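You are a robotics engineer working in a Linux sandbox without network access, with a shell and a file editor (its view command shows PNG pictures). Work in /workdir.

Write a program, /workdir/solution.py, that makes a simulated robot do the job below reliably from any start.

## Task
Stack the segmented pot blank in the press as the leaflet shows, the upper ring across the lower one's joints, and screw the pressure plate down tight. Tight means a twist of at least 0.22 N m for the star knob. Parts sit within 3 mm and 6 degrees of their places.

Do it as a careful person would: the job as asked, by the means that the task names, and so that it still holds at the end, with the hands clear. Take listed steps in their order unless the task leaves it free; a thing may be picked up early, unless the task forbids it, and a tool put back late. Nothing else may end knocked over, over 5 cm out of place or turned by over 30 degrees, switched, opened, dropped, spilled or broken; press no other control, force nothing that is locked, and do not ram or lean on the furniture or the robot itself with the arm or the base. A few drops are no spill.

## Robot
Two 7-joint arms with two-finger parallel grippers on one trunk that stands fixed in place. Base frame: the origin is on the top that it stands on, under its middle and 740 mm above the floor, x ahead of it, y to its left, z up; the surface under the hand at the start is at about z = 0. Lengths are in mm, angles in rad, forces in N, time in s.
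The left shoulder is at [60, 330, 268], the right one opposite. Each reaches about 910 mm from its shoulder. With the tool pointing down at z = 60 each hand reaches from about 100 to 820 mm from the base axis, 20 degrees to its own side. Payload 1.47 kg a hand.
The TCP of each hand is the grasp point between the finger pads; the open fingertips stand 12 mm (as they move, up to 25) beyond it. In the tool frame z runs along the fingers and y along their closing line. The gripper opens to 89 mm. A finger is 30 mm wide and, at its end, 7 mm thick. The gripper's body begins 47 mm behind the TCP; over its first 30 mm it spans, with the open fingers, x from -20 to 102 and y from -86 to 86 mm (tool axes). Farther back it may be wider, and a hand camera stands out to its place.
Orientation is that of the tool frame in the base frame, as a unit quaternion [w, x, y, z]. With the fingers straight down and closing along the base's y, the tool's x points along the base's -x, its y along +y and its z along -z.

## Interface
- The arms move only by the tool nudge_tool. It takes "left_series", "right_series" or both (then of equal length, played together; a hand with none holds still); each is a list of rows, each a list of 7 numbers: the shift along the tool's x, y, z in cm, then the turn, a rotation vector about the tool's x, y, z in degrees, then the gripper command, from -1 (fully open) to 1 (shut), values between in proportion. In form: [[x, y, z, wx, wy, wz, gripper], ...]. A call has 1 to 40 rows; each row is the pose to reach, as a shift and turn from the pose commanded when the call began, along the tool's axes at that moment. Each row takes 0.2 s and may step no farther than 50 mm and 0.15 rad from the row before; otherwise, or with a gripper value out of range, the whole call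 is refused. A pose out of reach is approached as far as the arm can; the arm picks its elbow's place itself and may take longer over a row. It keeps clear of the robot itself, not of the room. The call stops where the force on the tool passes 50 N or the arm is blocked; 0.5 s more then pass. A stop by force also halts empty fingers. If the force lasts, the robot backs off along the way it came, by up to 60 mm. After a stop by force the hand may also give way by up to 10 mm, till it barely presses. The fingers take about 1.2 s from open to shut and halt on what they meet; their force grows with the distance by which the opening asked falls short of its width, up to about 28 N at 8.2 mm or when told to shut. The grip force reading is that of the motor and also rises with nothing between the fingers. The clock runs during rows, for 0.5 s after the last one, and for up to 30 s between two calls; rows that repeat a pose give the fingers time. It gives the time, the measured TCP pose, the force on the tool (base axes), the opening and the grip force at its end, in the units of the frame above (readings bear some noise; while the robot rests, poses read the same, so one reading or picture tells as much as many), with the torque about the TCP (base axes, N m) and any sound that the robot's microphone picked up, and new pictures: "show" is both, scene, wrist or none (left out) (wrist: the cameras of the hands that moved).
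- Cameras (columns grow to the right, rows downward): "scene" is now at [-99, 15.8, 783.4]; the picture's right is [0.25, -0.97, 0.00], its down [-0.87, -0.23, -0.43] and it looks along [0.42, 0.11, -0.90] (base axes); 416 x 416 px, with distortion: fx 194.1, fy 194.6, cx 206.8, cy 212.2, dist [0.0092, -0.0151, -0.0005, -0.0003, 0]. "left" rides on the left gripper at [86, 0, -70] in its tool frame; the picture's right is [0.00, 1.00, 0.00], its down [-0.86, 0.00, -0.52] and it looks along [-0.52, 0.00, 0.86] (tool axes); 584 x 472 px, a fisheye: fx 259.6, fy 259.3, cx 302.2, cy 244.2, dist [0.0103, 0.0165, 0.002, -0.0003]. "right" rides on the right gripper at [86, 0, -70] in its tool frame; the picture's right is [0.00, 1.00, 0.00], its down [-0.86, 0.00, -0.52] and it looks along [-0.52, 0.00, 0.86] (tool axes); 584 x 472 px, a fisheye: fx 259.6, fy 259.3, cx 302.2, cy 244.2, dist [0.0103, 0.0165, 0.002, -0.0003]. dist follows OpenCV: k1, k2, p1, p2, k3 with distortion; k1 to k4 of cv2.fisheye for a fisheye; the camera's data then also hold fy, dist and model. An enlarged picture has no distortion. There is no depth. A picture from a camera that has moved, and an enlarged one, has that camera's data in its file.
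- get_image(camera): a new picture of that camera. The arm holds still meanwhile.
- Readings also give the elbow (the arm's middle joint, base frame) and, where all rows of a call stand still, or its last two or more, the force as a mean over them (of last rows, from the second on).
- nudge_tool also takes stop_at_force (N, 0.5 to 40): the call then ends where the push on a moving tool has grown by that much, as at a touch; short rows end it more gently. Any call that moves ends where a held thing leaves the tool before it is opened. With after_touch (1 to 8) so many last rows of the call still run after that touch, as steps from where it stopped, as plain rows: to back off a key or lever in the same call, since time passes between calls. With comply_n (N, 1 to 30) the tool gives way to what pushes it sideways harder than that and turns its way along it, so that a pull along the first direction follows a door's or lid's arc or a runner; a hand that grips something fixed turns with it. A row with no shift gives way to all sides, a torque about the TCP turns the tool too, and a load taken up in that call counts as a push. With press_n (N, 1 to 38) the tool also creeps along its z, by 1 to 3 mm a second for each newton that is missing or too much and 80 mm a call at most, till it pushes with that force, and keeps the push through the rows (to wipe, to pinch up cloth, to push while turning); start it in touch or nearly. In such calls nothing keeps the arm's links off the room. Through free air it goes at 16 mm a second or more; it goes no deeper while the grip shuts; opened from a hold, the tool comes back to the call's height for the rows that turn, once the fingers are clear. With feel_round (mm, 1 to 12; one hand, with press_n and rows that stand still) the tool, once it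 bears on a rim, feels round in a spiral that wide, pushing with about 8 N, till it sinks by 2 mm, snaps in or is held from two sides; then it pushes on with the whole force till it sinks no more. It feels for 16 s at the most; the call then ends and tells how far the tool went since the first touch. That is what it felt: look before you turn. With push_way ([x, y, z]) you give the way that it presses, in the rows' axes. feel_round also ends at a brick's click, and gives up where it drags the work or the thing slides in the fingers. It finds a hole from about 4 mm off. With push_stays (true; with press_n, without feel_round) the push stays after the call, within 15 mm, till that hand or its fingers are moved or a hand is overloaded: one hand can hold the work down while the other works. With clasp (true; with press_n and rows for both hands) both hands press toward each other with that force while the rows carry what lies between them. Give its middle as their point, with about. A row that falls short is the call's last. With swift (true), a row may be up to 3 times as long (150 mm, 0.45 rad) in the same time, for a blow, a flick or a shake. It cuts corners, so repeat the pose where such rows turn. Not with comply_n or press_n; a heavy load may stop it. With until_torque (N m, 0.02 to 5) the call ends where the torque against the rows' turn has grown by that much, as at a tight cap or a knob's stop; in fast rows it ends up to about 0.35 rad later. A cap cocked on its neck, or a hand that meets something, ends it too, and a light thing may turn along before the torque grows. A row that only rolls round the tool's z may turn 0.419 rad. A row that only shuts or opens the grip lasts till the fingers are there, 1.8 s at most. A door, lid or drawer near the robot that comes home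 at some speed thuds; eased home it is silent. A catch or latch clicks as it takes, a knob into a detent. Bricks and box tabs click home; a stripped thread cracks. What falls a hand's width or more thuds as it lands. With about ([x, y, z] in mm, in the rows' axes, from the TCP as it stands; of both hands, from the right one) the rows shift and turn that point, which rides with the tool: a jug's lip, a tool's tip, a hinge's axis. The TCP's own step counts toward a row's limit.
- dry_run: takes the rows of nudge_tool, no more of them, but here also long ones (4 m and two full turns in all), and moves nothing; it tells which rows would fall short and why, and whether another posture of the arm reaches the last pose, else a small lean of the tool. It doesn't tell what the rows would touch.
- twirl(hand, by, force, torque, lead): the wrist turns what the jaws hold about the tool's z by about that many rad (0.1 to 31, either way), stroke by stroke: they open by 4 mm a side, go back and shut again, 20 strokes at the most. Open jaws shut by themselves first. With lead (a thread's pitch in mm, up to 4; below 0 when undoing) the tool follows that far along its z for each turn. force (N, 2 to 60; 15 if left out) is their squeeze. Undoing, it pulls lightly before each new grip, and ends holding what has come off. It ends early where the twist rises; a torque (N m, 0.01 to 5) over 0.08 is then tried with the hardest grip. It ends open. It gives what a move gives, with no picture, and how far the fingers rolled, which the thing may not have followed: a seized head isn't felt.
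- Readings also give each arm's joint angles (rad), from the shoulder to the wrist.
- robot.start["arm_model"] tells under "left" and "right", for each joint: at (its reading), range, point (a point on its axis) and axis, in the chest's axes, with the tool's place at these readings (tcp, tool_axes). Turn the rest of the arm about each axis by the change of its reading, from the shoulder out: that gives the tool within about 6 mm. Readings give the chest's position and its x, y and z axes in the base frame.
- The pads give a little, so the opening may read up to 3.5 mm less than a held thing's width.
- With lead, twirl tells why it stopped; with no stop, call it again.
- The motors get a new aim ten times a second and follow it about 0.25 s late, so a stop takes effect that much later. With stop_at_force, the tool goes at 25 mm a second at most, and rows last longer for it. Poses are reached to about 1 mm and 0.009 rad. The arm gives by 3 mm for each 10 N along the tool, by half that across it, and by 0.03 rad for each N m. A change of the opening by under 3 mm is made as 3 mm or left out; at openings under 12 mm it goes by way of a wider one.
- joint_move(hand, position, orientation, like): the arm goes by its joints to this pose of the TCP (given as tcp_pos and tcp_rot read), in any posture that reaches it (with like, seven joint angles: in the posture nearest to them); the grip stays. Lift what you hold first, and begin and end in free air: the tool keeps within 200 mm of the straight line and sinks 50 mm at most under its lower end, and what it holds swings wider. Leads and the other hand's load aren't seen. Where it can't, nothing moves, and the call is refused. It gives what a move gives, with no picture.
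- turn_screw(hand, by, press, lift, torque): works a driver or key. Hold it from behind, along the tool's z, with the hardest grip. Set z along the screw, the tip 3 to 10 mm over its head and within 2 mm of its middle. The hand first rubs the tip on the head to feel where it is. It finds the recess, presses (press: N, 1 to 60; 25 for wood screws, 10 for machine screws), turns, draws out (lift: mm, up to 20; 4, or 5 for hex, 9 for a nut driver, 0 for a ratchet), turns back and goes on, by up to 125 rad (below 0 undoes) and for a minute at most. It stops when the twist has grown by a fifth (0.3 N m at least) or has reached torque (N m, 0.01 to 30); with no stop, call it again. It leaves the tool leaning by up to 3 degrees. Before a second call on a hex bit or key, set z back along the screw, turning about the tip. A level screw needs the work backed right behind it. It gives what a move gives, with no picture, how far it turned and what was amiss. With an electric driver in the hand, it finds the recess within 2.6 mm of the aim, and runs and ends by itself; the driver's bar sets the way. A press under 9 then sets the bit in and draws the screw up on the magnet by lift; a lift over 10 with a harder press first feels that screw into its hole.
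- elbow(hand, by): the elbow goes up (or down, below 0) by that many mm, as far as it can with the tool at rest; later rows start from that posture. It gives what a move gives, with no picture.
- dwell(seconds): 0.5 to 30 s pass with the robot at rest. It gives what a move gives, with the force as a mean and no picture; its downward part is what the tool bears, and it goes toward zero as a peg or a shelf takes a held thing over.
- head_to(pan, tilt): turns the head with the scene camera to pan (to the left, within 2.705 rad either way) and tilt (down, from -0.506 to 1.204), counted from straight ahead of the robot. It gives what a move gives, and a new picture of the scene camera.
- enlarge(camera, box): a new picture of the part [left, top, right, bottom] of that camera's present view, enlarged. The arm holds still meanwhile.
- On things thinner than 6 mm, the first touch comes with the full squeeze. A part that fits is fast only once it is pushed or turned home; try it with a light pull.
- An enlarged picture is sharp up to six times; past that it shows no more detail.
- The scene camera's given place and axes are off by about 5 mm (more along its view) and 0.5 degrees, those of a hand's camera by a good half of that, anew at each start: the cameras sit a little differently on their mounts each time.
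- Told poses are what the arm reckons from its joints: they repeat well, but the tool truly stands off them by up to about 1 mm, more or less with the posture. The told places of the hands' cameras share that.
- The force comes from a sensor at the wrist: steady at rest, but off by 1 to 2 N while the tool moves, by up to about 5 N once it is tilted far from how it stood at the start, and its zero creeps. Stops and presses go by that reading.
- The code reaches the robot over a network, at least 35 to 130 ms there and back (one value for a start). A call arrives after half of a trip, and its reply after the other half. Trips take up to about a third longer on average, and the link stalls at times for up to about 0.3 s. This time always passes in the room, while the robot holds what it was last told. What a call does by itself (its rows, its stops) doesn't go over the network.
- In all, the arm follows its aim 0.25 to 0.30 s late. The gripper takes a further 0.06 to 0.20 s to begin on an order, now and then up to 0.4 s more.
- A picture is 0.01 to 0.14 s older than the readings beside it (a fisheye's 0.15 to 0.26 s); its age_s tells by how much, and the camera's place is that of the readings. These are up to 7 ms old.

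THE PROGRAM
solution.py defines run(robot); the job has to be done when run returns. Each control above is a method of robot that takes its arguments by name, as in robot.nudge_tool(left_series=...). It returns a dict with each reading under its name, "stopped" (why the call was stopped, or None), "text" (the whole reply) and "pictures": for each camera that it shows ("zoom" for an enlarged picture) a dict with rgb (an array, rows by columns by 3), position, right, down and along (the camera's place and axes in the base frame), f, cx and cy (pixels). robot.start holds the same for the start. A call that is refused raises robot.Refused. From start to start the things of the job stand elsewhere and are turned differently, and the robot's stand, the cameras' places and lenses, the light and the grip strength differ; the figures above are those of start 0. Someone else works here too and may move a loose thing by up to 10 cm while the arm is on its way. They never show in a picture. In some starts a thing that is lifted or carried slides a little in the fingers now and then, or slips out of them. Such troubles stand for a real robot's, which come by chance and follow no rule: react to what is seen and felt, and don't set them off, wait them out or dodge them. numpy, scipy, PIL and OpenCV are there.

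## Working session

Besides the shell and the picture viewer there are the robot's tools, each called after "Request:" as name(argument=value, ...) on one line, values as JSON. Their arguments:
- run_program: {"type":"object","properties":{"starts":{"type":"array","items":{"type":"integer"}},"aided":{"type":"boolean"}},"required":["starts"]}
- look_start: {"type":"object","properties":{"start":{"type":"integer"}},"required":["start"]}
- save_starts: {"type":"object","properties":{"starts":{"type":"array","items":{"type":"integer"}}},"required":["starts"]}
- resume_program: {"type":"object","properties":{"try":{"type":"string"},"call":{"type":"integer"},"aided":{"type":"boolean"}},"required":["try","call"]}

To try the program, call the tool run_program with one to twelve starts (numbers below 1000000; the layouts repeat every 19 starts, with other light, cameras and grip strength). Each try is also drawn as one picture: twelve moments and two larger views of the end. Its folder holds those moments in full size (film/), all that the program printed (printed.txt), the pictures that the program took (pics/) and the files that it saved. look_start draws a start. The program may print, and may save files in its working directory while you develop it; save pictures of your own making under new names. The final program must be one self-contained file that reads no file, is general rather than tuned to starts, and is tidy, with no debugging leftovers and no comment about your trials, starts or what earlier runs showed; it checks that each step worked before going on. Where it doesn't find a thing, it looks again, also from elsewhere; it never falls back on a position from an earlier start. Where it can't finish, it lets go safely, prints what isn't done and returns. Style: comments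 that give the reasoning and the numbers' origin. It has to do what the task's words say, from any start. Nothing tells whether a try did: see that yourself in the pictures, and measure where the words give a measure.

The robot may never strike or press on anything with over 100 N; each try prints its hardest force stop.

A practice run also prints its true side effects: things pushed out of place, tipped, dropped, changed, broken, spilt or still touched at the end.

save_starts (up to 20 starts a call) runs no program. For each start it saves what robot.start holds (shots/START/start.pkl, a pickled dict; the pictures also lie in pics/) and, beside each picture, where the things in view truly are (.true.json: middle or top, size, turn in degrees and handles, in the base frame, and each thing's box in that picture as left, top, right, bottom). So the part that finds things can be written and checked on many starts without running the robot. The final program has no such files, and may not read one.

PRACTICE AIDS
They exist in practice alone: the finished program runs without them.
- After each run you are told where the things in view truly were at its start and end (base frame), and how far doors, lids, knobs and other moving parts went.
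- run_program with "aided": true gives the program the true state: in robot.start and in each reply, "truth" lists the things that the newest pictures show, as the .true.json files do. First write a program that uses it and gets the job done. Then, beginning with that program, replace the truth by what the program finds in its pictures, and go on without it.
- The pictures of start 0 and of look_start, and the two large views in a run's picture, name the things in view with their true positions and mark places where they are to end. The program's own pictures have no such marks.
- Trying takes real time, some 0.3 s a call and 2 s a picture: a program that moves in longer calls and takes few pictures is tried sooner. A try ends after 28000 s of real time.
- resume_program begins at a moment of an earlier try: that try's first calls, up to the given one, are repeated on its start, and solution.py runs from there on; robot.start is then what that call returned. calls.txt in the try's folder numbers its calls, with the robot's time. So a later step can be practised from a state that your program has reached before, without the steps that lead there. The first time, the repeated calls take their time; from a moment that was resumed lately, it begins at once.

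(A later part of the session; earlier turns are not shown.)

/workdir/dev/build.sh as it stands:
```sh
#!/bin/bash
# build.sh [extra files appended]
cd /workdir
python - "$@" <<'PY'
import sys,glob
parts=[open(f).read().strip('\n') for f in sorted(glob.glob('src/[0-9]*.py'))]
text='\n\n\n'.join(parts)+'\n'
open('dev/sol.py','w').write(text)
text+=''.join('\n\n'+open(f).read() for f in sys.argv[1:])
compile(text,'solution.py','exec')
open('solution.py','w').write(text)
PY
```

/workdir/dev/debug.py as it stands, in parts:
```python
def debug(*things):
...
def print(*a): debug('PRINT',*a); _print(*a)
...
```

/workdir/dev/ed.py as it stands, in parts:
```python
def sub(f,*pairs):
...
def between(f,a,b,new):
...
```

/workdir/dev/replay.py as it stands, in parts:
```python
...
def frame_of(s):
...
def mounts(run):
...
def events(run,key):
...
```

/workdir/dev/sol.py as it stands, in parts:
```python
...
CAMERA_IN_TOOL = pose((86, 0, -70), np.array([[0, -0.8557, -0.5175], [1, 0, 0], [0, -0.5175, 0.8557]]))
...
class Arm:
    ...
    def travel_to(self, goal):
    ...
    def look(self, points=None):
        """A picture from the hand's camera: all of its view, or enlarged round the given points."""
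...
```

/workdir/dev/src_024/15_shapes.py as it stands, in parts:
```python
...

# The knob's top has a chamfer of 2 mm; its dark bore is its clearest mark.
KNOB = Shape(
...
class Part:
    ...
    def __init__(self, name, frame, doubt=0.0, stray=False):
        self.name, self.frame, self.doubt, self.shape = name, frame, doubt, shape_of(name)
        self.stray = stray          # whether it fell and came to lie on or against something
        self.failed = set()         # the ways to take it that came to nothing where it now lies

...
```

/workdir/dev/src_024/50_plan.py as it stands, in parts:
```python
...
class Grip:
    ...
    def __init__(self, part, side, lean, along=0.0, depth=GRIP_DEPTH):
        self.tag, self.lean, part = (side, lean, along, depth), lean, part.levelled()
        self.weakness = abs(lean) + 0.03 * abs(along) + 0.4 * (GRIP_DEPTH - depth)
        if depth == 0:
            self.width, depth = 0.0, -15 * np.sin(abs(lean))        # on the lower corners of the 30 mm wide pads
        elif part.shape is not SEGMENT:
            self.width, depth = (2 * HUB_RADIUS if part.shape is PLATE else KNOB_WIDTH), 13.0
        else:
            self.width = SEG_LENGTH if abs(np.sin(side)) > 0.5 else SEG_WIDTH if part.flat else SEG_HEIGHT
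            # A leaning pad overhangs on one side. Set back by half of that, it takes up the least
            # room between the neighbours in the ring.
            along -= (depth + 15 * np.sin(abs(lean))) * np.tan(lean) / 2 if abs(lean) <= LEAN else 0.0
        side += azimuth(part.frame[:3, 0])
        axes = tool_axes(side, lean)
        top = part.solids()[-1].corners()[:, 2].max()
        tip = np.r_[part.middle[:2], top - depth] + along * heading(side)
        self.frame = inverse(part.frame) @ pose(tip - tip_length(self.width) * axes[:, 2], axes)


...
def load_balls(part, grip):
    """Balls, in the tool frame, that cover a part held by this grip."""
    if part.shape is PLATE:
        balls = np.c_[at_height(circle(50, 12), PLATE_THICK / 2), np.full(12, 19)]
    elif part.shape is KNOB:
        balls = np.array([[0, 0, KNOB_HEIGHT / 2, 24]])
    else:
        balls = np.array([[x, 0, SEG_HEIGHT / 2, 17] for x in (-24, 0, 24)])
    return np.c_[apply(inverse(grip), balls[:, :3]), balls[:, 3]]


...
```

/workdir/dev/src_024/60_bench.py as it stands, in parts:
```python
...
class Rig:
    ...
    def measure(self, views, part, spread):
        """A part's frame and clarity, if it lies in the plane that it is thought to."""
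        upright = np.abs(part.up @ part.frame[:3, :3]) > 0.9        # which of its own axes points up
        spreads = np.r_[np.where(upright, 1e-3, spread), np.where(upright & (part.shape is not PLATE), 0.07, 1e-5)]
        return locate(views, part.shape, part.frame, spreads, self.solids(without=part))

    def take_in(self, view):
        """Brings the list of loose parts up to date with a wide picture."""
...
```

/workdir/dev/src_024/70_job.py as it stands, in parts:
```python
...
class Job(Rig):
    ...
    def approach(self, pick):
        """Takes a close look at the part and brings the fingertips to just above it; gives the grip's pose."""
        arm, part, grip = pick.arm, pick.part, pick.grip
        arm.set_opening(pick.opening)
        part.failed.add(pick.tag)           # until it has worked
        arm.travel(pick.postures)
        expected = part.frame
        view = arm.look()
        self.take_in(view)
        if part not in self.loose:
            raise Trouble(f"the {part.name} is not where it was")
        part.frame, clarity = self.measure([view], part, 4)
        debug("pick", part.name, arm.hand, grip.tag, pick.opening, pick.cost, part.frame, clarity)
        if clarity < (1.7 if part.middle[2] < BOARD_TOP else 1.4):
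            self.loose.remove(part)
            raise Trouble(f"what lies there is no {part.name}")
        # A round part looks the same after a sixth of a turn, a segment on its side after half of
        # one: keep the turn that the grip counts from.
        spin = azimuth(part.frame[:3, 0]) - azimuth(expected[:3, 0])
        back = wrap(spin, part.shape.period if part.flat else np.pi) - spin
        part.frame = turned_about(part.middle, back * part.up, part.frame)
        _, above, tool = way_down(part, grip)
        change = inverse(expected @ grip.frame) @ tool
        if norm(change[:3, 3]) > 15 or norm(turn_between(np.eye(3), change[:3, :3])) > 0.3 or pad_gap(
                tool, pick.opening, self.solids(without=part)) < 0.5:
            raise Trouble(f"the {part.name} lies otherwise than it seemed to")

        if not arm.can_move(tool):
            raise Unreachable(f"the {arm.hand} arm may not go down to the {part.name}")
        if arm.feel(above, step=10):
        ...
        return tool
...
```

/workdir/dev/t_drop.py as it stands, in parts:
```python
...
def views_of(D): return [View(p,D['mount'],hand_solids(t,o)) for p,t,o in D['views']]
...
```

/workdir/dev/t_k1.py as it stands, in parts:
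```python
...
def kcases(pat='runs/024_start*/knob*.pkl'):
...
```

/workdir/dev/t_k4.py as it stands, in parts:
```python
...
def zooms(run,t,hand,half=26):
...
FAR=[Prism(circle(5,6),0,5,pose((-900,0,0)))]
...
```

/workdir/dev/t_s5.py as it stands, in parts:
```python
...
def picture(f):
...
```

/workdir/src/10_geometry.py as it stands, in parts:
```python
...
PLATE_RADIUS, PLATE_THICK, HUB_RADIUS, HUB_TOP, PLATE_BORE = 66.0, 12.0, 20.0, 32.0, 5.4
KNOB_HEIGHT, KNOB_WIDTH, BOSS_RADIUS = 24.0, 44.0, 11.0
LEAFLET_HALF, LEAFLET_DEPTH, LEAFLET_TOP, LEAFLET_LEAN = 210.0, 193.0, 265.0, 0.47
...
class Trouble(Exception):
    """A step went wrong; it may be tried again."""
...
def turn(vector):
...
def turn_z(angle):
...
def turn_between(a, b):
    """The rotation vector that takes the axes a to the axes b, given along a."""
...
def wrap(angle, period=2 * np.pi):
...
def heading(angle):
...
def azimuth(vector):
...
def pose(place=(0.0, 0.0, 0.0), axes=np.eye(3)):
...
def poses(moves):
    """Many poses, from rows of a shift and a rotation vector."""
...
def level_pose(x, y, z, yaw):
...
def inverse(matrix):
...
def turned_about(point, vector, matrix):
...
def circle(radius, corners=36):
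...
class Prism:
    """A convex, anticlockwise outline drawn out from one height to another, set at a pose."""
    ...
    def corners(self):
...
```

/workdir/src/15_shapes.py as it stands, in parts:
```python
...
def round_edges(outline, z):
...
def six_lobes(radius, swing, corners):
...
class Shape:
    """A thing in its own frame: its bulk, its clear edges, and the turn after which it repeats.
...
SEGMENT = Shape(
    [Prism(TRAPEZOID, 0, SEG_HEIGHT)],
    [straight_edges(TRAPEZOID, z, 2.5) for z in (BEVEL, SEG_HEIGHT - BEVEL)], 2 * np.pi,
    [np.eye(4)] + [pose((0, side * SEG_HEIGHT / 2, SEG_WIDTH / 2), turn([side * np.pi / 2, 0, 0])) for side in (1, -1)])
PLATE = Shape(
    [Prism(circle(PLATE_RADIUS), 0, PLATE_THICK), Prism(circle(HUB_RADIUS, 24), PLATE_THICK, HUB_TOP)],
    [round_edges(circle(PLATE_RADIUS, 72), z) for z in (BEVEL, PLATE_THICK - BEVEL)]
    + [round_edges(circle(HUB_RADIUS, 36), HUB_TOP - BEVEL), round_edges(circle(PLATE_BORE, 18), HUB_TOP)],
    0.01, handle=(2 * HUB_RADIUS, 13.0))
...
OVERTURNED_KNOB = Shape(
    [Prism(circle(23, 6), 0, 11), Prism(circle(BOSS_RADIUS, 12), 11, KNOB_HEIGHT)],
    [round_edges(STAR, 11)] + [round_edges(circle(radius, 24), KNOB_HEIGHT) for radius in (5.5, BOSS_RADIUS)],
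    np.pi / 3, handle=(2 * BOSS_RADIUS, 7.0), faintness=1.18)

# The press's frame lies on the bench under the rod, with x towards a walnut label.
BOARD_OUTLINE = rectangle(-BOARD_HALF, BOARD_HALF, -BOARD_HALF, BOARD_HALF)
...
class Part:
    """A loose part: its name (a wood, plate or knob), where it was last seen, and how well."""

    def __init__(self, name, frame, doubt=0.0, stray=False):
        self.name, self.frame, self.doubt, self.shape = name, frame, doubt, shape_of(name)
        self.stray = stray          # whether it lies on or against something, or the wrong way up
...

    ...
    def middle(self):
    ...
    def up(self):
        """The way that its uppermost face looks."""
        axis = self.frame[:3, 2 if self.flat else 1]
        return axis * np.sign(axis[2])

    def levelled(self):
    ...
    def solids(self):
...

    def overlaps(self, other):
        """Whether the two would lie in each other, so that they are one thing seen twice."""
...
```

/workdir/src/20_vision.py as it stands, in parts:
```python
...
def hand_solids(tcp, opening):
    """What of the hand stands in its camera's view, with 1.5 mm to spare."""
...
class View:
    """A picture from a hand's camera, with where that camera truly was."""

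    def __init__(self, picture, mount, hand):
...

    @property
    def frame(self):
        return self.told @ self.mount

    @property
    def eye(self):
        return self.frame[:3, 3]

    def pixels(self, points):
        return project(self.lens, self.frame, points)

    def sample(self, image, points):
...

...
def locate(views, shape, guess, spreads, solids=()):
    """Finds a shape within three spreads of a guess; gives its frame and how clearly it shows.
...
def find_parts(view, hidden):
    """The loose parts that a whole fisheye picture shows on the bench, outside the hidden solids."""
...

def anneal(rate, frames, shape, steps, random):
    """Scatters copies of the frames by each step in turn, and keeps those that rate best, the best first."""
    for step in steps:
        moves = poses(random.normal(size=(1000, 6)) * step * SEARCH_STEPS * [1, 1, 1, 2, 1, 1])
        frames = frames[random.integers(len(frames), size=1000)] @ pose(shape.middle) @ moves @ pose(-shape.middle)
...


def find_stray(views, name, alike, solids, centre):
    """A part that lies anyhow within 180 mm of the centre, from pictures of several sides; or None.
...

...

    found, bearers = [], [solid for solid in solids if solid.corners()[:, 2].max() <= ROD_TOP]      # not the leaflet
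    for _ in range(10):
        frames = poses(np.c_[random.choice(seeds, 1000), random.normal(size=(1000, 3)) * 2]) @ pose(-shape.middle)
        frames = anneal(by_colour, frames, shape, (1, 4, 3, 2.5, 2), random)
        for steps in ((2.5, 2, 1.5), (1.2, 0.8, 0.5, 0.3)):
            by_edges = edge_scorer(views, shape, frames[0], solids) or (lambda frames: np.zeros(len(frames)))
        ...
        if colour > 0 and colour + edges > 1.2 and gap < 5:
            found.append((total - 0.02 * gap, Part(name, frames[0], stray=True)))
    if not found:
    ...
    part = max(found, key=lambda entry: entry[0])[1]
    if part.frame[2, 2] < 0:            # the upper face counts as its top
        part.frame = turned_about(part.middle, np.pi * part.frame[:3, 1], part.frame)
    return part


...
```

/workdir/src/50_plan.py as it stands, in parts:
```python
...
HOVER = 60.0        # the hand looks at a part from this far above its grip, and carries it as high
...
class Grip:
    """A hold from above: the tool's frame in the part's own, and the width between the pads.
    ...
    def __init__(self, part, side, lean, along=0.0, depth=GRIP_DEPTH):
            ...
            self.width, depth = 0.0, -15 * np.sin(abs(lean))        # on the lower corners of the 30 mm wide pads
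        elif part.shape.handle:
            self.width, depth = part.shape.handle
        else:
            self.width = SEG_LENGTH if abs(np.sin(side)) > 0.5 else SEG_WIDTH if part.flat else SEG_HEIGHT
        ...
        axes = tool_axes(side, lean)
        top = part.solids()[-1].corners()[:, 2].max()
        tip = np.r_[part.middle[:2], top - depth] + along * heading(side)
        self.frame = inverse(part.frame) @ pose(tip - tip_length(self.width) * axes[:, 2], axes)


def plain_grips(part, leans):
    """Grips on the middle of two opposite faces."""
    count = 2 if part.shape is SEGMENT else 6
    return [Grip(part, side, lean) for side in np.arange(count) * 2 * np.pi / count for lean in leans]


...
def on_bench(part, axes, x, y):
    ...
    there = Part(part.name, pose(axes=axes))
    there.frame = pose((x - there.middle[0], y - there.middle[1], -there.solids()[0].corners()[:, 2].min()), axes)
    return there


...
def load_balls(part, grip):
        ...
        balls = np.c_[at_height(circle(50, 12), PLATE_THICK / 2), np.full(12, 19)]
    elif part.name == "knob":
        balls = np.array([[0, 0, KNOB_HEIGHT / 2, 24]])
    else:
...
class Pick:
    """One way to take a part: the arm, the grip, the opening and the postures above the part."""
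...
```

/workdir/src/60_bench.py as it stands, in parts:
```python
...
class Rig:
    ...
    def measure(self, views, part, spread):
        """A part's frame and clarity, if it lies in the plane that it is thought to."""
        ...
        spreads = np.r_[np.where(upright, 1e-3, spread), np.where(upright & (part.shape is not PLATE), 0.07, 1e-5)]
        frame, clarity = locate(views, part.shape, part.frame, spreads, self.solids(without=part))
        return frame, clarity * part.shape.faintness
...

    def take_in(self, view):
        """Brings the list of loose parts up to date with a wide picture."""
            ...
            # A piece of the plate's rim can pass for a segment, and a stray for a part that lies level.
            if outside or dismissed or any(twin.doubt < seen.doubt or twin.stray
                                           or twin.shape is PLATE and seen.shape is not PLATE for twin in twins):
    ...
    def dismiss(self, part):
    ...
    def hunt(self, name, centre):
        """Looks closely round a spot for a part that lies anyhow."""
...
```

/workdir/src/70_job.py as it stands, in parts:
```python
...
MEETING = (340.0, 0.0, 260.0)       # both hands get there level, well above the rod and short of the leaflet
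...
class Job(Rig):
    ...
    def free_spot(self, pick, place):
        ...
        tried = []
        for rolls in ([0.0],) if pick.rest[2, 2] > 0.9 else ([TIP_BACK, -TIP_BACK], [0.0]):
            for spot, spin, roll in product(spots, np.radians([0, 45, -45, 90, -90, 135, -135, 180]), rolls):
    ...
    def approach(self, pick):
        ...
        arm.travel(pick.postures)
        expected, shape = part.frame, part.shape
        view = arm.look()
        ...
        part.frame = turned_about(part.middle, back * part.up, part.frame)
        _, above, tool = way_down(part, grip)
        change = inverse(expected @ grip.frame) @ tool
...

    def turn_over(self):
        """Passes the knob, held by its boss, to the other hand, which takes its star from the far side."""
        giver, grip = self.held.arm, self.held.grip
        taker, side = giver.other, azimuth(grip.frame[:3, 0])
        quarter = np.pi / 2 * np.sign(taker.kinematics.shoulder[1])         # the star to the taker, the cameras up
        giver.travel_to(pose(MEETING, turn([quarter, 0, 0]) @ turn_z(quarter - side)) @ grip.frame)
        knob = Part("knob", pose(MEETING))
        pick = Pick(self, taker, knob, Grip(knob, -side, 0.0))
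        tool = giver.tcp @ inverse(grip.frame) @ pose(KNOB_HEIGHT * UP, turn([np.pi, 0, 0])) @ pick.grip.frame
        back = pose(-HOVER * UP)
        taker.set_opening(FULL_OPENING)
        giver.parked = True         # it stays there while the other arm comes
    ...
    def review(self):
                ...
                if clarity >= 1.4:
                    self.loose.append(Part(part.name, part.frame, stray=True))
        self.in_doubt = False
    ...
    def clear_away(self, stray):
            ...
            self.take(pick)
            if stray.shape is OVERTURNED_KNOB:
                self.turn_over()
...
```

View /tmp/m.png

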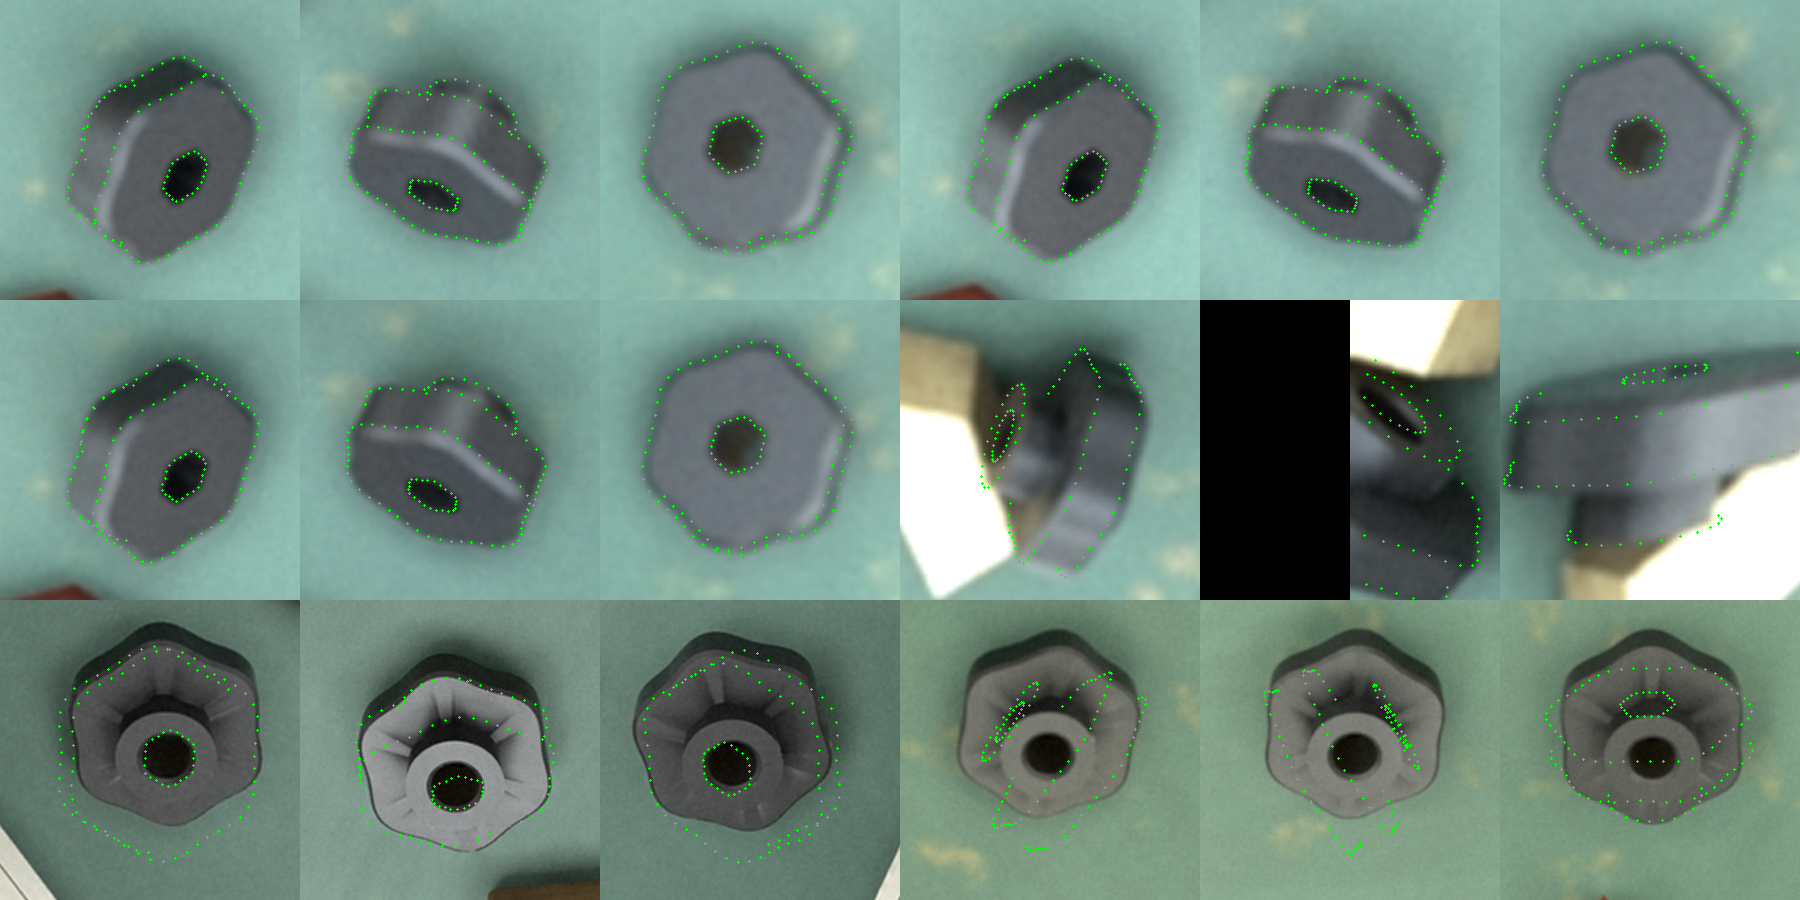

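```bash
cd /workdir && python - <<'E'
import sys; sys.path.insert(0,'dev')
from ed import *
import shutil
shutil.copy('dev/src_024/15_shapes.py','src/15_shapes.py')
between('15_shapes.py',"# The knob's top has a chamfer","# The press's frame lies",'''# The knob is a star with a chamfer of 2 mm, on a round boss. Its dark bore is its clearest mark.
KNOB = Shape(
    [Prism(circle(23, 6), BOSS_HEIGHT, KNOB_HEIGHT - 2), Prism(circle(BOSS_RADIUS, 12), 0, BOSS_HEIGHT),
     Prism(circle(21, 6), KNOB_HEIGHT - 2, KNOB_HEIGHT)],
    [round_edges(six_lobes(21.9, 1.15, 48), z) for z in (BOSS_HEIGHT, KNOB_HEIGHT - 2)]
    + [round_edges(six_lobes(5.8, 0.3, 24), KNOB_HEIGHT)]
    + [round_edges(circle(radius, 24), 0) for radius in (5.5, BOSS_RADIUS)], np.pi / 3)

''')
sub('10_geometry.py',("KNOB_HEIGHT, KNOB_WIDTH, BOSS_RADIUS = 24.0, 44.0, 11.0","KNOB_HEIGHT, KNOB_WIDTH, BOSS_RADIUS, BOSS_HEIGHT = 24.0, 44.0, 11.0, 12.0"))
sub('15_shapes.py',
('''    def __init__(self, name, frame, doubt=0.0, stray=False):
''','''    def __init__(self, name, frame, doubt=0.0, studied=False):
'''),
('''        self.stray = stray          # whether it fell and came to lie on or against something
''','''        self.studied = studied      # whether close pictures from several sides tell how it lies
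'''),
('''    @property
    def flat(self):''','''    @property
    def stray(self):
        """Whether it lies on or against something, aslant or the wrong way up."""
        return self.studied and (self.frame[2, 2] < 0.99 or self.frame[2, 3] > 5)

    @property
    def overturned(self):
        return self.frame[2, 2] < -0.5

    @property
    def flat(self):'''),
('''        """The way that its uppermost face looks."""
        axis = self.frame[:3, 2 if self.flat else 1]
        return axis * np.sign(axis[2])
''','''        """The way that its uppermost face looks; for a knob on its rim, the way that its top does."""
        axis = self.frame[:3, 2 if self.flat else 1]
        return axis * np.sign(axis[2] + 0.5)
'''),
('''    def overlaps(self, other):''','''    def heights(self):
        return np.concatenate([solid.corners()[:, 2] for solid in self.solids()])

    def overlaps(self, other):'''))
sub('50_plan.py',
('''        elif part.shape.handle:
            self.width, depth = part.shape.handle
''','''        elif part.shape is not SEGMENT:
            # The pads have to reach past an overturned knob's boss.
            self.width, depth = (2 * HUB_RADIUS if part.shape is PLATE else KNOB_WIDTH), 18.0 if part.overturned else 13.0
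'''),
('    elif part.name == "knob":\n        balls','    elif part.shape is KNOB:\n        balls'),
('    if part.shape.handle:','    if part.shape is not SEGMENT:'),
('''        top = part.solids()[-1].corners()[:, 2].max()
        tip = np.r_[part.middle[:2], top - depth] + along * heading(side)
''','''        tip = np.r_[part.middle[:2], part.heights().max() - depth] + along * heading(side)
'''),
('''    """Grips on the middle of two opposite faces."""
    count = 2 if part.shape is SEGMENT else 6
    return [Grip(part, side, lean) for side in np.arange(count) * 2 * np.pi / count for lean in leans]
''','''    """Grips on the middle of two opposite faces; on a round part that is aslant, the first closes level."""
    sides = (0, np.pi) if part.shape is SEGMENT else part.stray * azimuth(part.frame[2]) + np.arange(6) * np.pi / 3
    return [Grip(part, side, lean) for side in sides for lean in leans]
'''),
("-there.solids()[0].corners()[:, 2].min()), axes)","-there.heights().min()), axes)"))
between('60_bench.py',"        frame, clarity = locate(views, part.shape, part.frame, spreads","    def take_in",'''        return locate(views, part.shape, part.frame, spreads, self.solids(without=part))

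''')
sub('60_bench.py',("twin.doubt < seen.doubt or twin.stray","twin.doubt < seen.doubt or twin.studied"))
sub('20_vision.py',
('''def anneal(rate, frames, shape, steps, random):''','''def anneal(rate, frames, shape, steps, random, tilts=True):'''),
("SEARCH_STEPS * [1, 1, 1, 2, 1, 1])","SEARCH_STEPS * [1, 1, 1, 2 * tilts, tilts, 1])"),
('''    for _ in range(10):
        frames = poses(np.c_[random.choice(seeds, 1000), random.normal(size=(1000, 3)) * 2]) @ pose(-shape.middle)
        frames = anneal(by_colour, frames, shape, (1, 4, 3, 2.5, 2), random)
''','''    # Colour tells little of how the knob is tilted, so some tries begin level, either way up.
    for tilts, roll in [(False, 0), (False, np.pi)] * 2 + [(True, 0)] * 10:
        frames = poses(np.c_[random.choice(seeds, 1000), random.normal(size=(1000, 3)) * [2 * tilts, 2 * tilts, 2]])
        frames = frames @ pose(axes=turn([roll, 0, 0])) @ pose(-shape.middle)
        frames = anneal(by_colour, frames, shape, (1, 4, 3, 2.5, 2), random, tilts)
'''),
("Part(name, frames[0], stray=True)","Part(name, frames[0], studied=True)"),
('''    if part.frame[2, 2] < 0:            # the upper face counts as its top
        part.frame = turned_about(part.middle, np.pi * part.frame[:3, 1], part.frame)
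''','''    if shape is SEGMENT and part.frame[2, 2] < 0:           # its two faces are alike
        part.frame = turned_about(part.middle, np.pi * part.frame[:3, 1], part.frame)
    if not part.stray:
        part.frame = level_pose(*part.middle[:2], 0, azimuth(part.frame[:3, 0]))
'''))
between('70_job.py','        expected, shape = part.frame','        _, above, tool = way_down','''        expected = part.frame
        view = arm.look()
        self.take_in(view)
        if part not in self.loose:
            raise Trouble(f"the {part.name} is not where it was")
        part.frame, clarity = self.measure([view], part, 4)
        debug("pick", part.name, arm.hand, grip.tag, pick.opening, pick.cost, part.frame, clarity)
        # A knob has much the same outline however it lies: its clarity is 3 when upright, else up to 2.
        if clarity < (1.4 if part.studied else 2.3 if part.shape is KNOB else 1.7):
            self.dismiss(part)
            if not part.studied:
                self.hunt(part.name, part.middle)
            raise Trouble(f"what lies there is no {part.name}, or does not lie level")
        # A round part looks the same after a sixth of a turn, a segment on its side after half of
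        # one: keep the turn that the grip counts from.
        spin = expected[:3, :3] @ turn_between(expected[:3, :3], part.frame[:3, :3]) @ part.up
        back = wrap(spin, part.shape.period if part.flat else np.pi) - spin
        part.frame = turned_about(part.middle, back * part.up, part.frame)
''')
between('70_job.py','    def turn_over(self):','        back = pose(-HOVER','''    def turn_over(self):
        """Passes an overturned knob to the other hand, which takes it from the far side, crosswise."""
        giver, grip = self.held.arm, self.held.grip
        taker, side = giver.other, azimuth(grip.frame[:3, 0])
        # The knob's top faces the taker; the giver's camera points up and the taker's ahead.
        quarter = np.pi / 2 * np.sign(taker.kinematics.shoulder[1])
        giver.travel_to(pose(MEETING, turn([-quarter, 0, 0]) @ turn_z(-quarter - side)) @ grip.frame)
        knob = Part("knob", pose(MEETING))
        pick = Pick(self, taker, knob, Grip(knob, side + quarter, 0.0))
        tool = giver.tcp @ inverse(grip.frame) @ pick.grip.frame
''')
sub('70_job.py',("Part(part.name, part.frame, stray=True)","Part(part.name, part.frame, studied=True)"),
("if stray.shape is OVERTURNED_KNOB:","if stray.overturned and stray.shape is KNOB:"),
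("if pick.rest[2, 2] > 0.9 else","if abs(pick.rest[2, 2]) > 0.9 else"))
E
dev/build.sh; grep -n "solids()\[0\]\|solids\[0\]\|solids\[-1\]" src/*.py
cat > dev/t_k5.py <<'E'
import sys; sys.path.insert(0,'/workdir/dev')
from t_k4 import *
S=(4,4,1e-3,1e-5,1e-5,0.07)
sol.debug=lambda *a:LOG.append(a)
C=[(zooms('runs/025_start5',t,'left'),np.array(c,float),'') for t,c in ((147,(374,444,0)),(693,(390,520,0)))]
for D in kcases():
    V=views_of(D); P=[p for v in V[1::-1] for p in find_parts(v,[]) if p.name=='knob']
    print(D['file'],D['t']['tilt'],[((p.middle-D['spot']).round(1).tolist(),round(p.doubt,1),round(locate([V[1]],KNOB,p.frame,S)[1],2)) for p in P])
    C.append((V[2:],D['spot'],D['t']['tilt']))
for run in sorted(glob.glob('runs/019_start*')):
    M=mounts(run); out=[]
    for key in (' pick knob ','line up star'):
      for l,f,last in events(run,key):
        hand=last.split()[3]; p=picture(f); axes=Rotation.from_matrix(np.c_[p['right'],p['down'],p['along']]).as_matrix()
        tcp=pose(p['position'],axes)@inverse(CAMERA_IN_TOOL)
        v=View(p,M[hand][1] if hand in M else np.eye(4),hand_solids(tcp,61 if 'pick' in key else 44))
        if 'pick' in key:
            fr=frame_of(re.findall(r'\((.*?)\)',l)[-1]); g,c=locate([v],KNOB,fr,S); out.append('pick %s->%.2f %s'%(l.split()[-1],c,(g-fr)[:2,3].round(1)))
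        else:
            side=float(last.split('<')[1].split()[0]); fr=tcp@inverse(Grip(Part('knob',np.eye(4)),side,0.).frame)
            g,c=locate([v],KNOB,fr,(0.39,0.39,3,.01,.01,.01)); out.append('line %s %s->%.2f %s'%(l.split('slid')[1].split('|')[0],l.split()[-1],c,(inverse(fr)@g)[:3,3].round(1)))
    print(run,*out)
for V,c,tilt in C:
    if len(V)<2: continue
    LOG=[]; p=sol.find_stray(V,'knob',[],FAR,c)
    print(tilt,[('%.1f+%.1f %d'%(l[1],l[2],np.degrees(np.arccos(l[4][2,2])))) for l in LOG[:6]],p and ((p.middle-c).round(1),np.degrees(np.arccos(p.frame[2,2])).round(),p.stray))
E
python dev/t_k5.py
```

```text
src/15_shapes.py:31:        self.middle = UP * solids[-1].top / 2
src/20_vision.py:218:    half_height = shape.solids[0].top / 2
src/20_vision.py:271:            corners = shape.solids[0].moved(frame).corners()
src/20_vision.py:398:    corners = PRESS.solids[0].moved(frame).corners()
src/70_job.py:154:        outline = part.middle + 0.9 * (part.solids()[0].corners() - part.middle)
src/70_job.py:386:        gaps = {other: other.solids()[0].distance(apply(part.frame, part.shape.edges[:, :3])).min()
runs/024_start0/knob0.pkl 180 [([-5.1, 0.2, 12.0], np.float64(1.5), np.float32(1.66)), ([-1.4, 1.6, 12.0], np.float64(1.8), np.float32(1.67))]
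runs/024_start12/knob0.pkl 180 [([-5.6, 1.3, 12.0], np.float64(1.7), np.float32(1.65)), ([-1.7, 1.3, 12.0], np.float64(1.8), np.float32(1.72))]
runs/024_start13/knob0.pkl 180 [([-5.7, -4.0, 12.0], np.float64(1.5), np.float32(1.71)), ([-3.2, -2.8, 12.0], np.float64(2.0), np.float32(1.74))]
runs/024_start2/knob0.pkl 0 [([-0.1, 0.5, 12.0], np.float64(1.3), np.float32(3.17)), ([-0.5, 0.3, 12.0], np.float64(1.8), np.float32(3.1))]
runs/024_start2/knob1.pkl 0 [([0.5, 0.1, 12.0], np.float64(1.1), np.float32(3.12)), ([0.0, -0.2, 12.0], np.float64(1.8), np.float32(3.25))]
runs/024_start2/knob2.pkl 180 [([-2.8, -4.6, 12.0], np.float64(1.8), np.float32(1.7)), ([1.2, 1.7, 12.0], np.float64(1.9), np.float32(1.74))]
runs/024_start4/knob0.pkl 180 [([-4.5, -1.7, 12.0], np.float64(1.6), np.float32(1.68)), ([-2.8, -0.8, 12.0], np.float64(1.9), np.float32(1.65))]
runs/024_start5/knob0.pkl 180 [([-4.0, -1.7, 12.0], np.float64(1.8), np.float32(1.66)), ([-0.7, -1.3, 12.0], np.float64(1.9), np.float32(1.66))]
runs/024_start7/knob0.pkl 0 [([0.1, 0.4, 12.0], np.float64(2.1), np.float32(2.63)), ([0.4, -0.4, 12.0], np.float64(1.6), np.float32(2.71))]
runs/024_start8/knob0.pkl 180 [([-67.9, 19.6, 12.0], np.float64(1.8), np.float32(1.84)), ([-0.5, 1.3, 12.0], np.float64(1.8), np.float32(1.09))]
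runs/024_start9/knob0.pkl 180 [([0.4, -6.1, 12.0], np.float64(1.8), np.float32(1.69)), ([2.1, 0.4, 12.0], np.float64(1.9), np.float32(1.83))]
runs/019_start19 pick 3.31->2.81 [0.1 0.2] line  (0.1 -0.0 -0.7  2.21->2.23 [-0.1  0.1 -0.6]
runs/019_start20 pick 2.29->2.29 [ 0.2 -0.1] pick 2.92->2.58 [ 0.  -0.1] line  (0.2 0.1 -0.2  2.33->2.15 [0.1 0.1 0.8]
runs/019_start21 pick 3.32->2.93 [ 0.1 -0.1] line  (-0.3 -0.2 -0.3  1.96->1.95 [-0.1  0.1  1. ]
runs/019_start22 pick 3.26->3.00 [-0.1 -0.1] line  (0.1 -0.1 1.9  2.10->2.17 [-0.1 -0.   2. ]
runs/019_start23 pick 3.11->2.83 [-0.1  0. ] line  (-0.2 0.1 0.4  1.96->2.09 [-0.1  0.1  1. ]
runs/019_start27 pick 2.99->2.75 [0.1 0.1] line  (0.2 0.0 0.0  2.26->2.26 [ 0.  -0.   0.5]
runs/019_start28 pick 3.15->2.92 [-0.1  0.1] line  (-0.3 -0.3 -0.6  2.04->2.12 [-0.1 -0.1  0.1]
runs/019_start31 pick 3.08->2.75 [-0.  -0.1] line  (-0.0 0.1 -0.5  2.05->2.24 [-0.  -0.1 -0. ]
runs/019_start32 pick 3.01->2.75 [ 0.1 -0.1] line  (0.0 -0.0 -0.7  2.18->2.22 [0.  0.  0.5]
runs/019_start33 pick 2.68->2.66 [0.1 0. ] pick 3.09->2.77 [-0.  0.] line  (-0.3 0.1 0.9  2.20->2.28 [-0.1 -0.   1. ]
runs/019_start34 pick 3.19->2.91 [-0.1  0.1] line  (0.0 -0.1 -1.2  1.88->2.08 [ 0.1  0.1 -0. ]
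runs/019_start35 pick 3.34->2.92 [-0.   0.1] line  (-0.1 0.0 0.1  2.35->2.31 [ 0. -0.  1.]
 ['0.9+1.3 39', '0.7+1.0 160', '0.9+1.3 39', '0.7+0.9 159', '0.9+1.3 40', '0.9+1.3 40'] (array([ 5. , -2.1, 15.6]), np.float64(40.0), np.True_)
 ['0.3+1.1 8', '0.3+1.1 132', '0.3+1.1 25', '0.2+1.0 173', '0.5+1.2 85', '0.4+1.3 89'] (array([ 22.5, 100.5,  21. ]), np.float64(89.0), np.True_)
180 ['0.6+0.9 3', '0.6+1.3 179', '0.6+0.9 1', '0.6+1.2 179', '0.5+0.8 26', '0.6+0.6 61'] (array([-0. , -0.5, 12.1]), np.float64(180.0), np.True_)
180 ['0.6+0.9 1', '0.7+1.2 178', '0.6+0.9 1', '0.7+1.2 179', '0.6+0.6 41', '0.7+0.7 88'] (array([ 0.6,  0.2, 12. ]), np.float64(179.0), np.True_)
0 ['0.7+1.5 0', '0.7+0.9 166', '0.7+1.5 1', '0.7+1.0 179', '0.7+0.9 33', '0.8+0.7 66'] (array([-0.8,  0. , 12. ]), np.float64(0.0), np.False_)
0 ['0.7+1.5 0', '0.7+0.9 168', '0.7+1.5 1', '0.7+1.0 178', '0.8+0.7 67', '0.8+0.7 68'] (array([-0.,  0., 12.]), np.float64(0.0), np.False_)
180 ['0.6+1.1 1', '0.7+1.4 179', '0.6+1.1 3', '0.7+1.3 178', '0.7+0.7 86', '0.7+0.8 86'] (array([-0.6, -0.1, 12. ]), np.float64(179.0), np.True_)
180 ['0.6+0.9 0', '0.7+1.2 179', '0.6+0.9 1', '0.7+1.2 179', '0.7+0.7 49', '0.6+0.7 42'] (array([-0.5,  0.3, 12. ]), np.float64(179.0), np.True_)
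180 ['0.6+0.9 2', '0.7+1.2 178', '0.6+0.9 0', '0.7+1.2 179', '0.7+0.7 89', '0.7+0.6 87'] (array([ 0.5,  0.6, 11.7]), np.float64(180.0), np.True_)
0 ['0.7+1.4 0', '0.6+0.9 165', '0.7+1.4 0', '0.6+1.0 178', '0.7+0.8 27', '0.7+0.7 58'] (array([ 1.1,  0.5, 12. ]), np.float64(0.0), np.False_)
180 ['0.6+1.1 2', '0.8+1.3 179', '0.6+1.1 3', '0.8+1.3 179', '0.6+1.0 20', '0.6+1.1 10'] (array([-66.7,  22.9,  12.2]), np.float64(180.0), np.True_)
180 ['0.6+1.0 0', '0.7+1.3 178', '0.6+1.0 1', '0.7+1.3 179', '0.7+0.7 87', '0.7+0.7 90'] (array([ 0.5, -0.1, 12.2]), np.float64(180.0), np.True_)
```

```bash
cd /workdir && sed -i 's/else 2.3 if part.shape is KNOB/else 2.2 if part.shape is KNOB/; s/its clarity is 3 when upright, else up to 2\./its clarity is about 2.8 when upright, else 1.7./' src/70_job.py && dev/build.sh && cat dev/t_survey.py | head -40 && time python dev/t_survey.py 2>&1 | tail -30
```

```text
class Rig:
    def __init__(self, robot):
        self.robot=robot; self.arms={}
        for h in HANDS: self.arms[h]=Arm(self,h)
        self.fixed=[Prism(rectangle(400,900,-1200,1200),0,265),Prism(rectangle(-100,900,-1200,1200),0,110)]
    def solids(self): return self.fixed
    def call(self,name,**kw):
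        r=getattr(self.robot,name)(**kw)
        for a in self.arms.values(): a.read(r)
        return r
def camera_at(x,y,z,side,lean):
    T=pose((0,0,0),tool_axes(side,lean)); return shifted(T,np.array([x,y,z])-(T@CAMERA_IN_TOOL)[:3,3])
def run(robot):
    rig=Rig(robot); L,R=rig.arms['left'],rig.arms['right']
    leaf=np.array([t for t in robot.start['truth'] if t['name']=='leaflet'][0]['centre'])
    R.park()
    for arm,s in ((L,1),(R,-1)):
        for y in (130,480):
            arm.travel_to(camera_at(270,s*y,440,np.pi,-0.3)); arm.look()
            if y==130 and s*leaf[1]>0:
                arm.travel_to(pose([leaf[0]-240,leaf[1],340],tool_axes(np.pi+s*0.0,0.2)) if abs(leaf[1]-s*330)>70 else pose([leaf[0]-240,leaf[1]-s*60,340],tool_axes(np.pi,0.2)))
                arm.look([[leaf[0]-96+v*.45,leaf[1]+u,v*.89] for u in (-200,200) for v in (90,260)])
        arm.park()
    arm=L if leaf[1]>0 else R
real	0m0.017s
user	0m0.011s
sys	0m0.008s
```

```bash
cd /workdir && cat dev/t_detect.py dev/data.py; cat dev/t_locate.py | head -30; cat dev/t_s7.py
```

```text
import sys,time; sys.path.insert(0,'/workdir/dev')
from data import *
from sol import *
np.set_printoptions(precision=2,suppress=True,linewidth=170)
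def mkview(p,opening=88.8,mount=np.eye(4)):
    v=View(p,mount,[]); v.hand=hand_solids(v.told@inverse(CAMERA_IN_TOOL),opening); return v
def short(n): return {'pressure plate':'plate','star knob':'knob'}.get(n,n.split()[0])
if __name__=='__main__':
  PR={}
  for s in range(19):
    T=truth(s); t0=time.time()
    V=[mkview(load(f)) for f in sorted(glob.glob(survey_dir(s)+'/pics/0*_[lr]*.png'))]
    press=find_press(V); t1=time.time()
    if press is None: print(s,'NO PRESS'); continue
    PR[s]=press
    leaf=find_leaflet(V,press); L=[t for t in T if t['name']=='leaflet'][0]; t2=time.time()
    print(s,'press',press[:2,3],round(np.degrees(azimuth(press[:3,0])),1),'leaf',None if leaf is None else (leaf[:2,3]-np.array(L['centre'][:2])+[96.5,0],round(np.degrees(azimuth(leaf[:3,0]))-L['yaw']-90)),end=' ')
    seen={}; false=[]
    P=level_pose(*(np.round((press[:2,3]-[0,40])/50)*50+[0,40]),0,0); PR[s]=P
    for h in 'lr':
        W=[v for v in V if v.lens['file'].split('_')[-1][0]==h]
        for v in W: v.mount=np.eye(4)
        fit_edges(W,PRESS,P,(1e-3,)*6,(8,5,3),mount_spreads=(3,3,3,.005,.005,.005))
    for k,v in enumerate(V):
        for p in find_parts(v,PRESS.at(press)+[LEAFLET.moved(leaf)]):
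            i=int(np.argmin([norm(p.middle[:2]-t['centre'][:2]) for t in T])); t=T[i]
            e=norm(p.middle[:2]-t['centre'][:2]); da=np.degrees(wrap(azimuth(p.frame[:3,0])-np.radians(t['yaw']),p.shape.period))
            if e>15 or short(t['name'])!=p.name: false.append((k,p.name,p.middle[:2].round().tolist(),round(p.doubt,1))); continue
            seen.setdefault(i,[]).append((p.doubt,e,da,p.flat))
    best=[min(v) for v in seen.values()]
    print('miss',[(short(t['name']),t['centre'][:2]) for i,t in enumerate(T) if i not in seen and short(t['name']) in COLOURS],'false',false,'maxerr %.1f %.0f'%(max(b[1] for b in best),max(abs(b[2]) for b in best)),'side',sum(not b[3] for b in best),'t %.1f %.1f %.1f'%(t1-t0,t2-t1,time.time()-t2))
  pickle.dump(PR,open('dev/presses.pkl','wb'))
import glob,json,cv2,numpy as np,pickle,os,re
def survey_dir(s): return [d for d in glob.glob(f'/workdir/runs/0*_start{s}') if int(os.path.basename(d)[:3]) in (9,10,11)][0]
def load(png):
    j=json.load(open(png[:-4]+'.json')); p={k:(np.array(v) if isinstance(v,list) else v) for k,v in j.items()}
    p['rgb']=cv2.imread(png)[...,::-1].copy(); p['file']=png; return p
def start(s): return pickle.load(open(f'/workdir/shots/{s}/start.pkl','rb'))
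def truth(s):
    T={}
    for c in ['scene','left','right']:
        for t in json.load(open(f'/workdir/shots/{s}/pics/000_{c}.true.json'))['things']: T[(t['name'],tuple(t['centre']))]=t
    return list(T.values())
from t_hold import *
rng=np.random.default_rng(0)
H=[]
for run,l,v,part,grip,tcp in cases(sorted(glob.glob('runs/013*'))):
    g=tcp@inverse(grip.frame); sp=(0.39,0.39,3,0.01,0.01,0.01)
    f,c=locate([v],part.shape,g,sp); e=inverse(g)@f
    R=[]
    for d in (2,4,6):
        f2,c2=locate([v],part.shape,g@pose(d*UP),sp); R.append(norm((inverse(f)@f2)[:3,3]))
    bad=[locate([v],part.shape,g@pose((x,0,0),turn([0,p,0])),sp)[1] for x,p in((10,0),(-10,0),(0,.3),(0,-.3))]
    H.append('%s %s %s %s %.2f | %.1f %.1f %.1f | bad %.2f'%(run[-1],l.split()[0],part.name[:3],show(e),c,*R,max(bad)))
n=(len(H)+1)//2
for a,b in zip(H[:n],H[n:]+['']): print(a,'   ',b)
T=[];t0=time.time()
for run in sorted(glob.glob('runs/013*')):
    M=mounts(run)
    for l,f,_ in events(run,' pick '):
        w=l.split(); fr=frame_of(re.findall(r'\((.*?)\)',l)[-1]); v=mkview(load(f),float(l.split('>')[1].split()[0]),M[w[3]][1]); part=Part(w[2],fr)
        if not part.flat: continue
        sp=(4,4,1e-3,1e-5,1e-5,1e-5 if w[2]=='plate' else 0.07)
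        g=fr@level_pose(*rng.uniform(-7,7,2),0,rng.uniform(-.12,.12)); f,c=locate([v],part.shape,g,sp)
        c2=locate([v],part.shape,fr@level_pose(0,rng.choice([-1,1])*(24 if w[2]!='knob' else 30),0,0.5),sp)[1]
        T.append((norm((inverse(fr)@f)[:3,3]),c,c2))
        if T[-1][0]>1 or c<1.6 or c2>1.35: print(run[-1],w[0],w[2],np.round(T[-1],2))
T=np.array(T); print(len(T),np.percentile(T,[0,10,50,90,100],axis=0).T,(time.time()-t0)/len(T)/2)
import sys; sys.path.insert(0,'/workdir/dev')
from t_s5 import *
LOG=[]
sol.debug=lambda *a:LOG.append(a[1:])
def describe(f,t):
    p=Part('walnut',f); return 'err %s yaw %.0f tilt %.0f/%s'%(np.round(p.middle-t['centre'],1),np.degrees(wrap(azimuth(f[:3,0])-np.radians(t['yaw']),np.pi)),np.degrees(np.arccos(abs(f[2,2]))),min(t['tilt'],180-t['tilt']))
def all_cases():
    for run,t,st,c,yaw,tilt in (('runs/022_start3',520,568,(300,202,52),-32,90),('runs/022_start3',737,784,(300,202,52),-32,90),('runs/022_start12',983,1029,(303,11,51),-146,0),('runs/022_start12',1006,1029,(303,11,51),-146,0)):
        D=case(run,t,st); D['file']='runs/'*3+'xxx'+run+'_%d.pkl'%t; D['name']='walnut'; D['truth']=[dict(name='walnut segment',centre=c,yaw=yaw,tilt=tilt)]
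        yield D
    yield from cases()
part=int(sys.argv[1])
for i,D in enumerate(all_cases()):
    if i%2!=part: continue
    job=rig_of(D); V=views_of(D)
    for name in WOODS:
        U=[t for t in unknown(D) if t['name'].startswith(name)]
        if U and (name!=D['name'] or np.abs(np.array(U[0]['centre'])-job.press[:3,3]).max()>162 or len(U)>1): continue
        if not U and name=='padauk': continue
        same=[s for p in [*job.loose,*job.placed.values()] if p.name==name for s in p.solids()]; t0=time.time()
        LOG.clear()
        p=find_stray(V,name,same,job.solids(),job.press[:3,3])
        b=max(LOG,key=lambda l:l[2]-.02*l[4]-9*(l[0]<0 or l[4]>5))
        if U or b[0]+b[1]>1.0 and b[0]>-.1 and b[4]<5: print('POS' if U else 'neg',name,D['file'][18:-4],'z',U and U[0]['centre'][2],'%.2f col %.2f edge %.2f'%(b[0]+b[1],b[0],b[1]),(describe(b[3],U[0]) if U else (Part(name,b[3]).middle-job.press[:3,3]).round()),sum(l[2]>b[2]-.05 for l in LOG),flush=True)
```

```bash
cd /workdir && sed -i 's/^from sol import \*/from sol import *\nimport sol; sol.debug=lambda *a:None/' dev/t_detect.py && (python dev/t_detect.py | cut -c1-260 > /tmp/det.txt &  python dev/t_s7.py 0 > /tmp/s70.txt; wait); cat /tmp/det.txt /tmp/s70.txt
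```

```text
0 press [347.01 186.86] -0.1 leaf (array([-4.49, -1.14]), 0) miss [] false [(3, 'walnut', [279.0, 978.0], np.float64(5.5))] maxerr 2.5 6 side 0 t 1.6 0.3 1.8
1 press [347.79  40.65] -0.1 leaf (array([-1.71,  3.65]), 0) miss [] false [] maxerr 1.9 4 side 0 t 1.4 0.3 4.5
2 press [ 350.63 -305.23] -0.7 leaf (array([-1.87,  7.77]), 0) miss [] false [(4, 'walnut', [280.0, 473.0], np.float64(5.8))] maxerr 3.7 9 side 0 t 1.3 0.1 2.6
3 press [346.83 186.1 ] 0.1 leaf (array([ 2.33, 10.1 ]), 0) miss [] false [(3, 'walnut', [274.0, 974.0], np.float64(5.5))] maxerr 2.6 3 side 0 t 1.6 0.1 3.0
4 press [348.04  90.24] 0.3 leaf (array([-3.46, -7.76]), 0) miss [] false [] maxerr 2.7 5 side 0 t 1.9 0.2 2.5
5 press [348.44 186.66] 0.5 leaf (array([-2.06, -3.34]), 0) miss [] false [(3, 'walnut', [278.0, 976.0], np.float64(5.5))] maxerr 2.0 6 side 0 t 2.0 0.2 1.8
6 press [354.47  -6.81] -0.4 leaf (array([2.97, 3.19]), 0) miss [] false [] maxerr 4.8 4 side 0 t 1.9 0.2 2.0
7 press [349.03 188.29] -179.5 leaf (array([-0.47,  6.29]), 0) miss [] false [(3, 'walnut', [273.0, 973.0], np.float64(5.3))] maxerr 2.6 2 side 0 t 1.5 0.1 2.2
8 press [354.13  93.48] -0.4 leaf (array([ 2.63, 10.48]), -1) miss [] false [(3, 'maple', [589.0, 907.0], np.float64(4.4))] maxerr 3.4 3 side 0 t 1.9 0.1 1.8
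9 press [353.24 190.  ] -0.0 leaf (array([ 0.74, -3.  ]), 0) miss [] false [] maxerr 3.2 4 side 0 t 1.5 0.1 2.3
10 press [353.38 -11.3 ] -0.1 leaf (array([-1.12, -8.3 ]), 0) miss [] false [] maxerr 2.0 6 side 0 t 1.5 0.3 3.7
11 press [ 350.78 -111.75] -0.2 leaf (array([ 1.28, -5.75]), 0) miss [] false [(2, 'walnut', [277.0, 686.0], np.float64(5.8))] maxerr 4.0 5 side 0 t 1.3 0.2 1.9
12 press [352.46 -10.53] 0.0 leaf (array([1.96, 2.47]), 0) miss [] false [] maxerr 3.2 5 side 0 t 1.3 0.1 1.8
13 press [298.64  38.83] 0.3 leaf (array([-0.86, -2.17]), 0) miss [] false [] maxerr 2.8 3 side 0 t 1.1 0.1 2.1
14 press [296.3   46.15] 0.1 leaf (array([-3.2 , -1.85]), 0) miss [] false [] maxerr 2.6 10 side 0 t 2.1 0.1 1.9
15 press [347.63  87.77] -0.0 leaf (array([-0.87,  0.77]), 1) miss [] false [] maxerr 2.5 3 side 0 t 1.7 0.1 3.3
16 press [351.59 191.67] 0.1 leaf (array([0.09, 2.67]), 0) miss [] false [(3, 'walnut', [274.0, 979.0], np.float64(5.2))] maxerr 5.6 11 side 0 t 1.6 0.1 2.2
17 press [345.97  85.69] -179.7 leaf (array([-1.53, 10.69]), 0) miss [] false [(3, 'maple', [598.0, 913.0], np.float64(5.5))] maxerr 2.7 8 side 0 t 1.5 0.1 1.8
18 press [350.16 188.28] 1.1 leaf (array([ 3.66, -5.72]), 0) miss [] false [(3, 'walnut', [272.0, 970.0], np.float64(5.5))] maxerr 3.3 6 side 0 t 1.1 0.1 1.9
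POS walnut runs/022_start3_520 z 52 1.32 col 0.24 edge 1.07 err [ 1.1 -0.5 -0.2] yaw -1 tilt 88/90 5
POS walnut runs/022_start12_983 z 51 1.69 col 0.33 edge 1.36 err [ 1.5  0.  -0.8] yaw -1 tilt 2/0 8
POS maple start0/drop1 z 12.0 2.79 col 0.70 edge 2.09 err [-1.2 -1.   0.2] yaw 1 tilt 85/90 2
POS walnut start1/drop0 z 11.0 2.35 col 0.79 edge 1.56 err [ 0.7 -0.  -0. ] yaw -0 tilt 1/0 14
POS maple start12/drop0 z 12.0 2.71 col 0.90 edge 1.81 err [-0.6  1.9  2.8] yaw -0 tilt 75/90 9
POS maple start13/drop1 z 12.0 2.80 col 0.81 edge 1.99 err [-1.2  0.7 -0.1] yaw 0 tilt 88/90 9
POS walnut start3/drop1 z 12.0 2.28 col 0.88 edge 1.40 err [-0.1 -0.1 -0.5] yaw 1 tilt 88/90 9
POS walnut start5/drop1 z 51.0 2.03 col 0.72 edge 1.31 err [0.4 0.4 0.1] yaw 1 tilt 2/0 13
POS padauk start7/drop0 z 12.0 2.43 col 0.90 edge 1.53 err [ 1.2 -1.3 -0.2] yaw -0 tilt 86/90 4
POS walnut start8/drop0 z 11.0 2.50 col 0.91 edge 1.59 err [ 0.8 -0.6 -1.4] yaw -0 tilt 0/0 14
POS padauk start8/drop2 z 11.0 1.74 col 0.03 edge 1.71 err [ 1.2 -0.7  2.3] yaw 1 tilt 12/0 3
POS padauk start9/drop1 z 51.0 2.34 col 0.75 edge 1.59 err [ 0.  -0.3 -0.2] yaw -1 tilt 2/0 13
```

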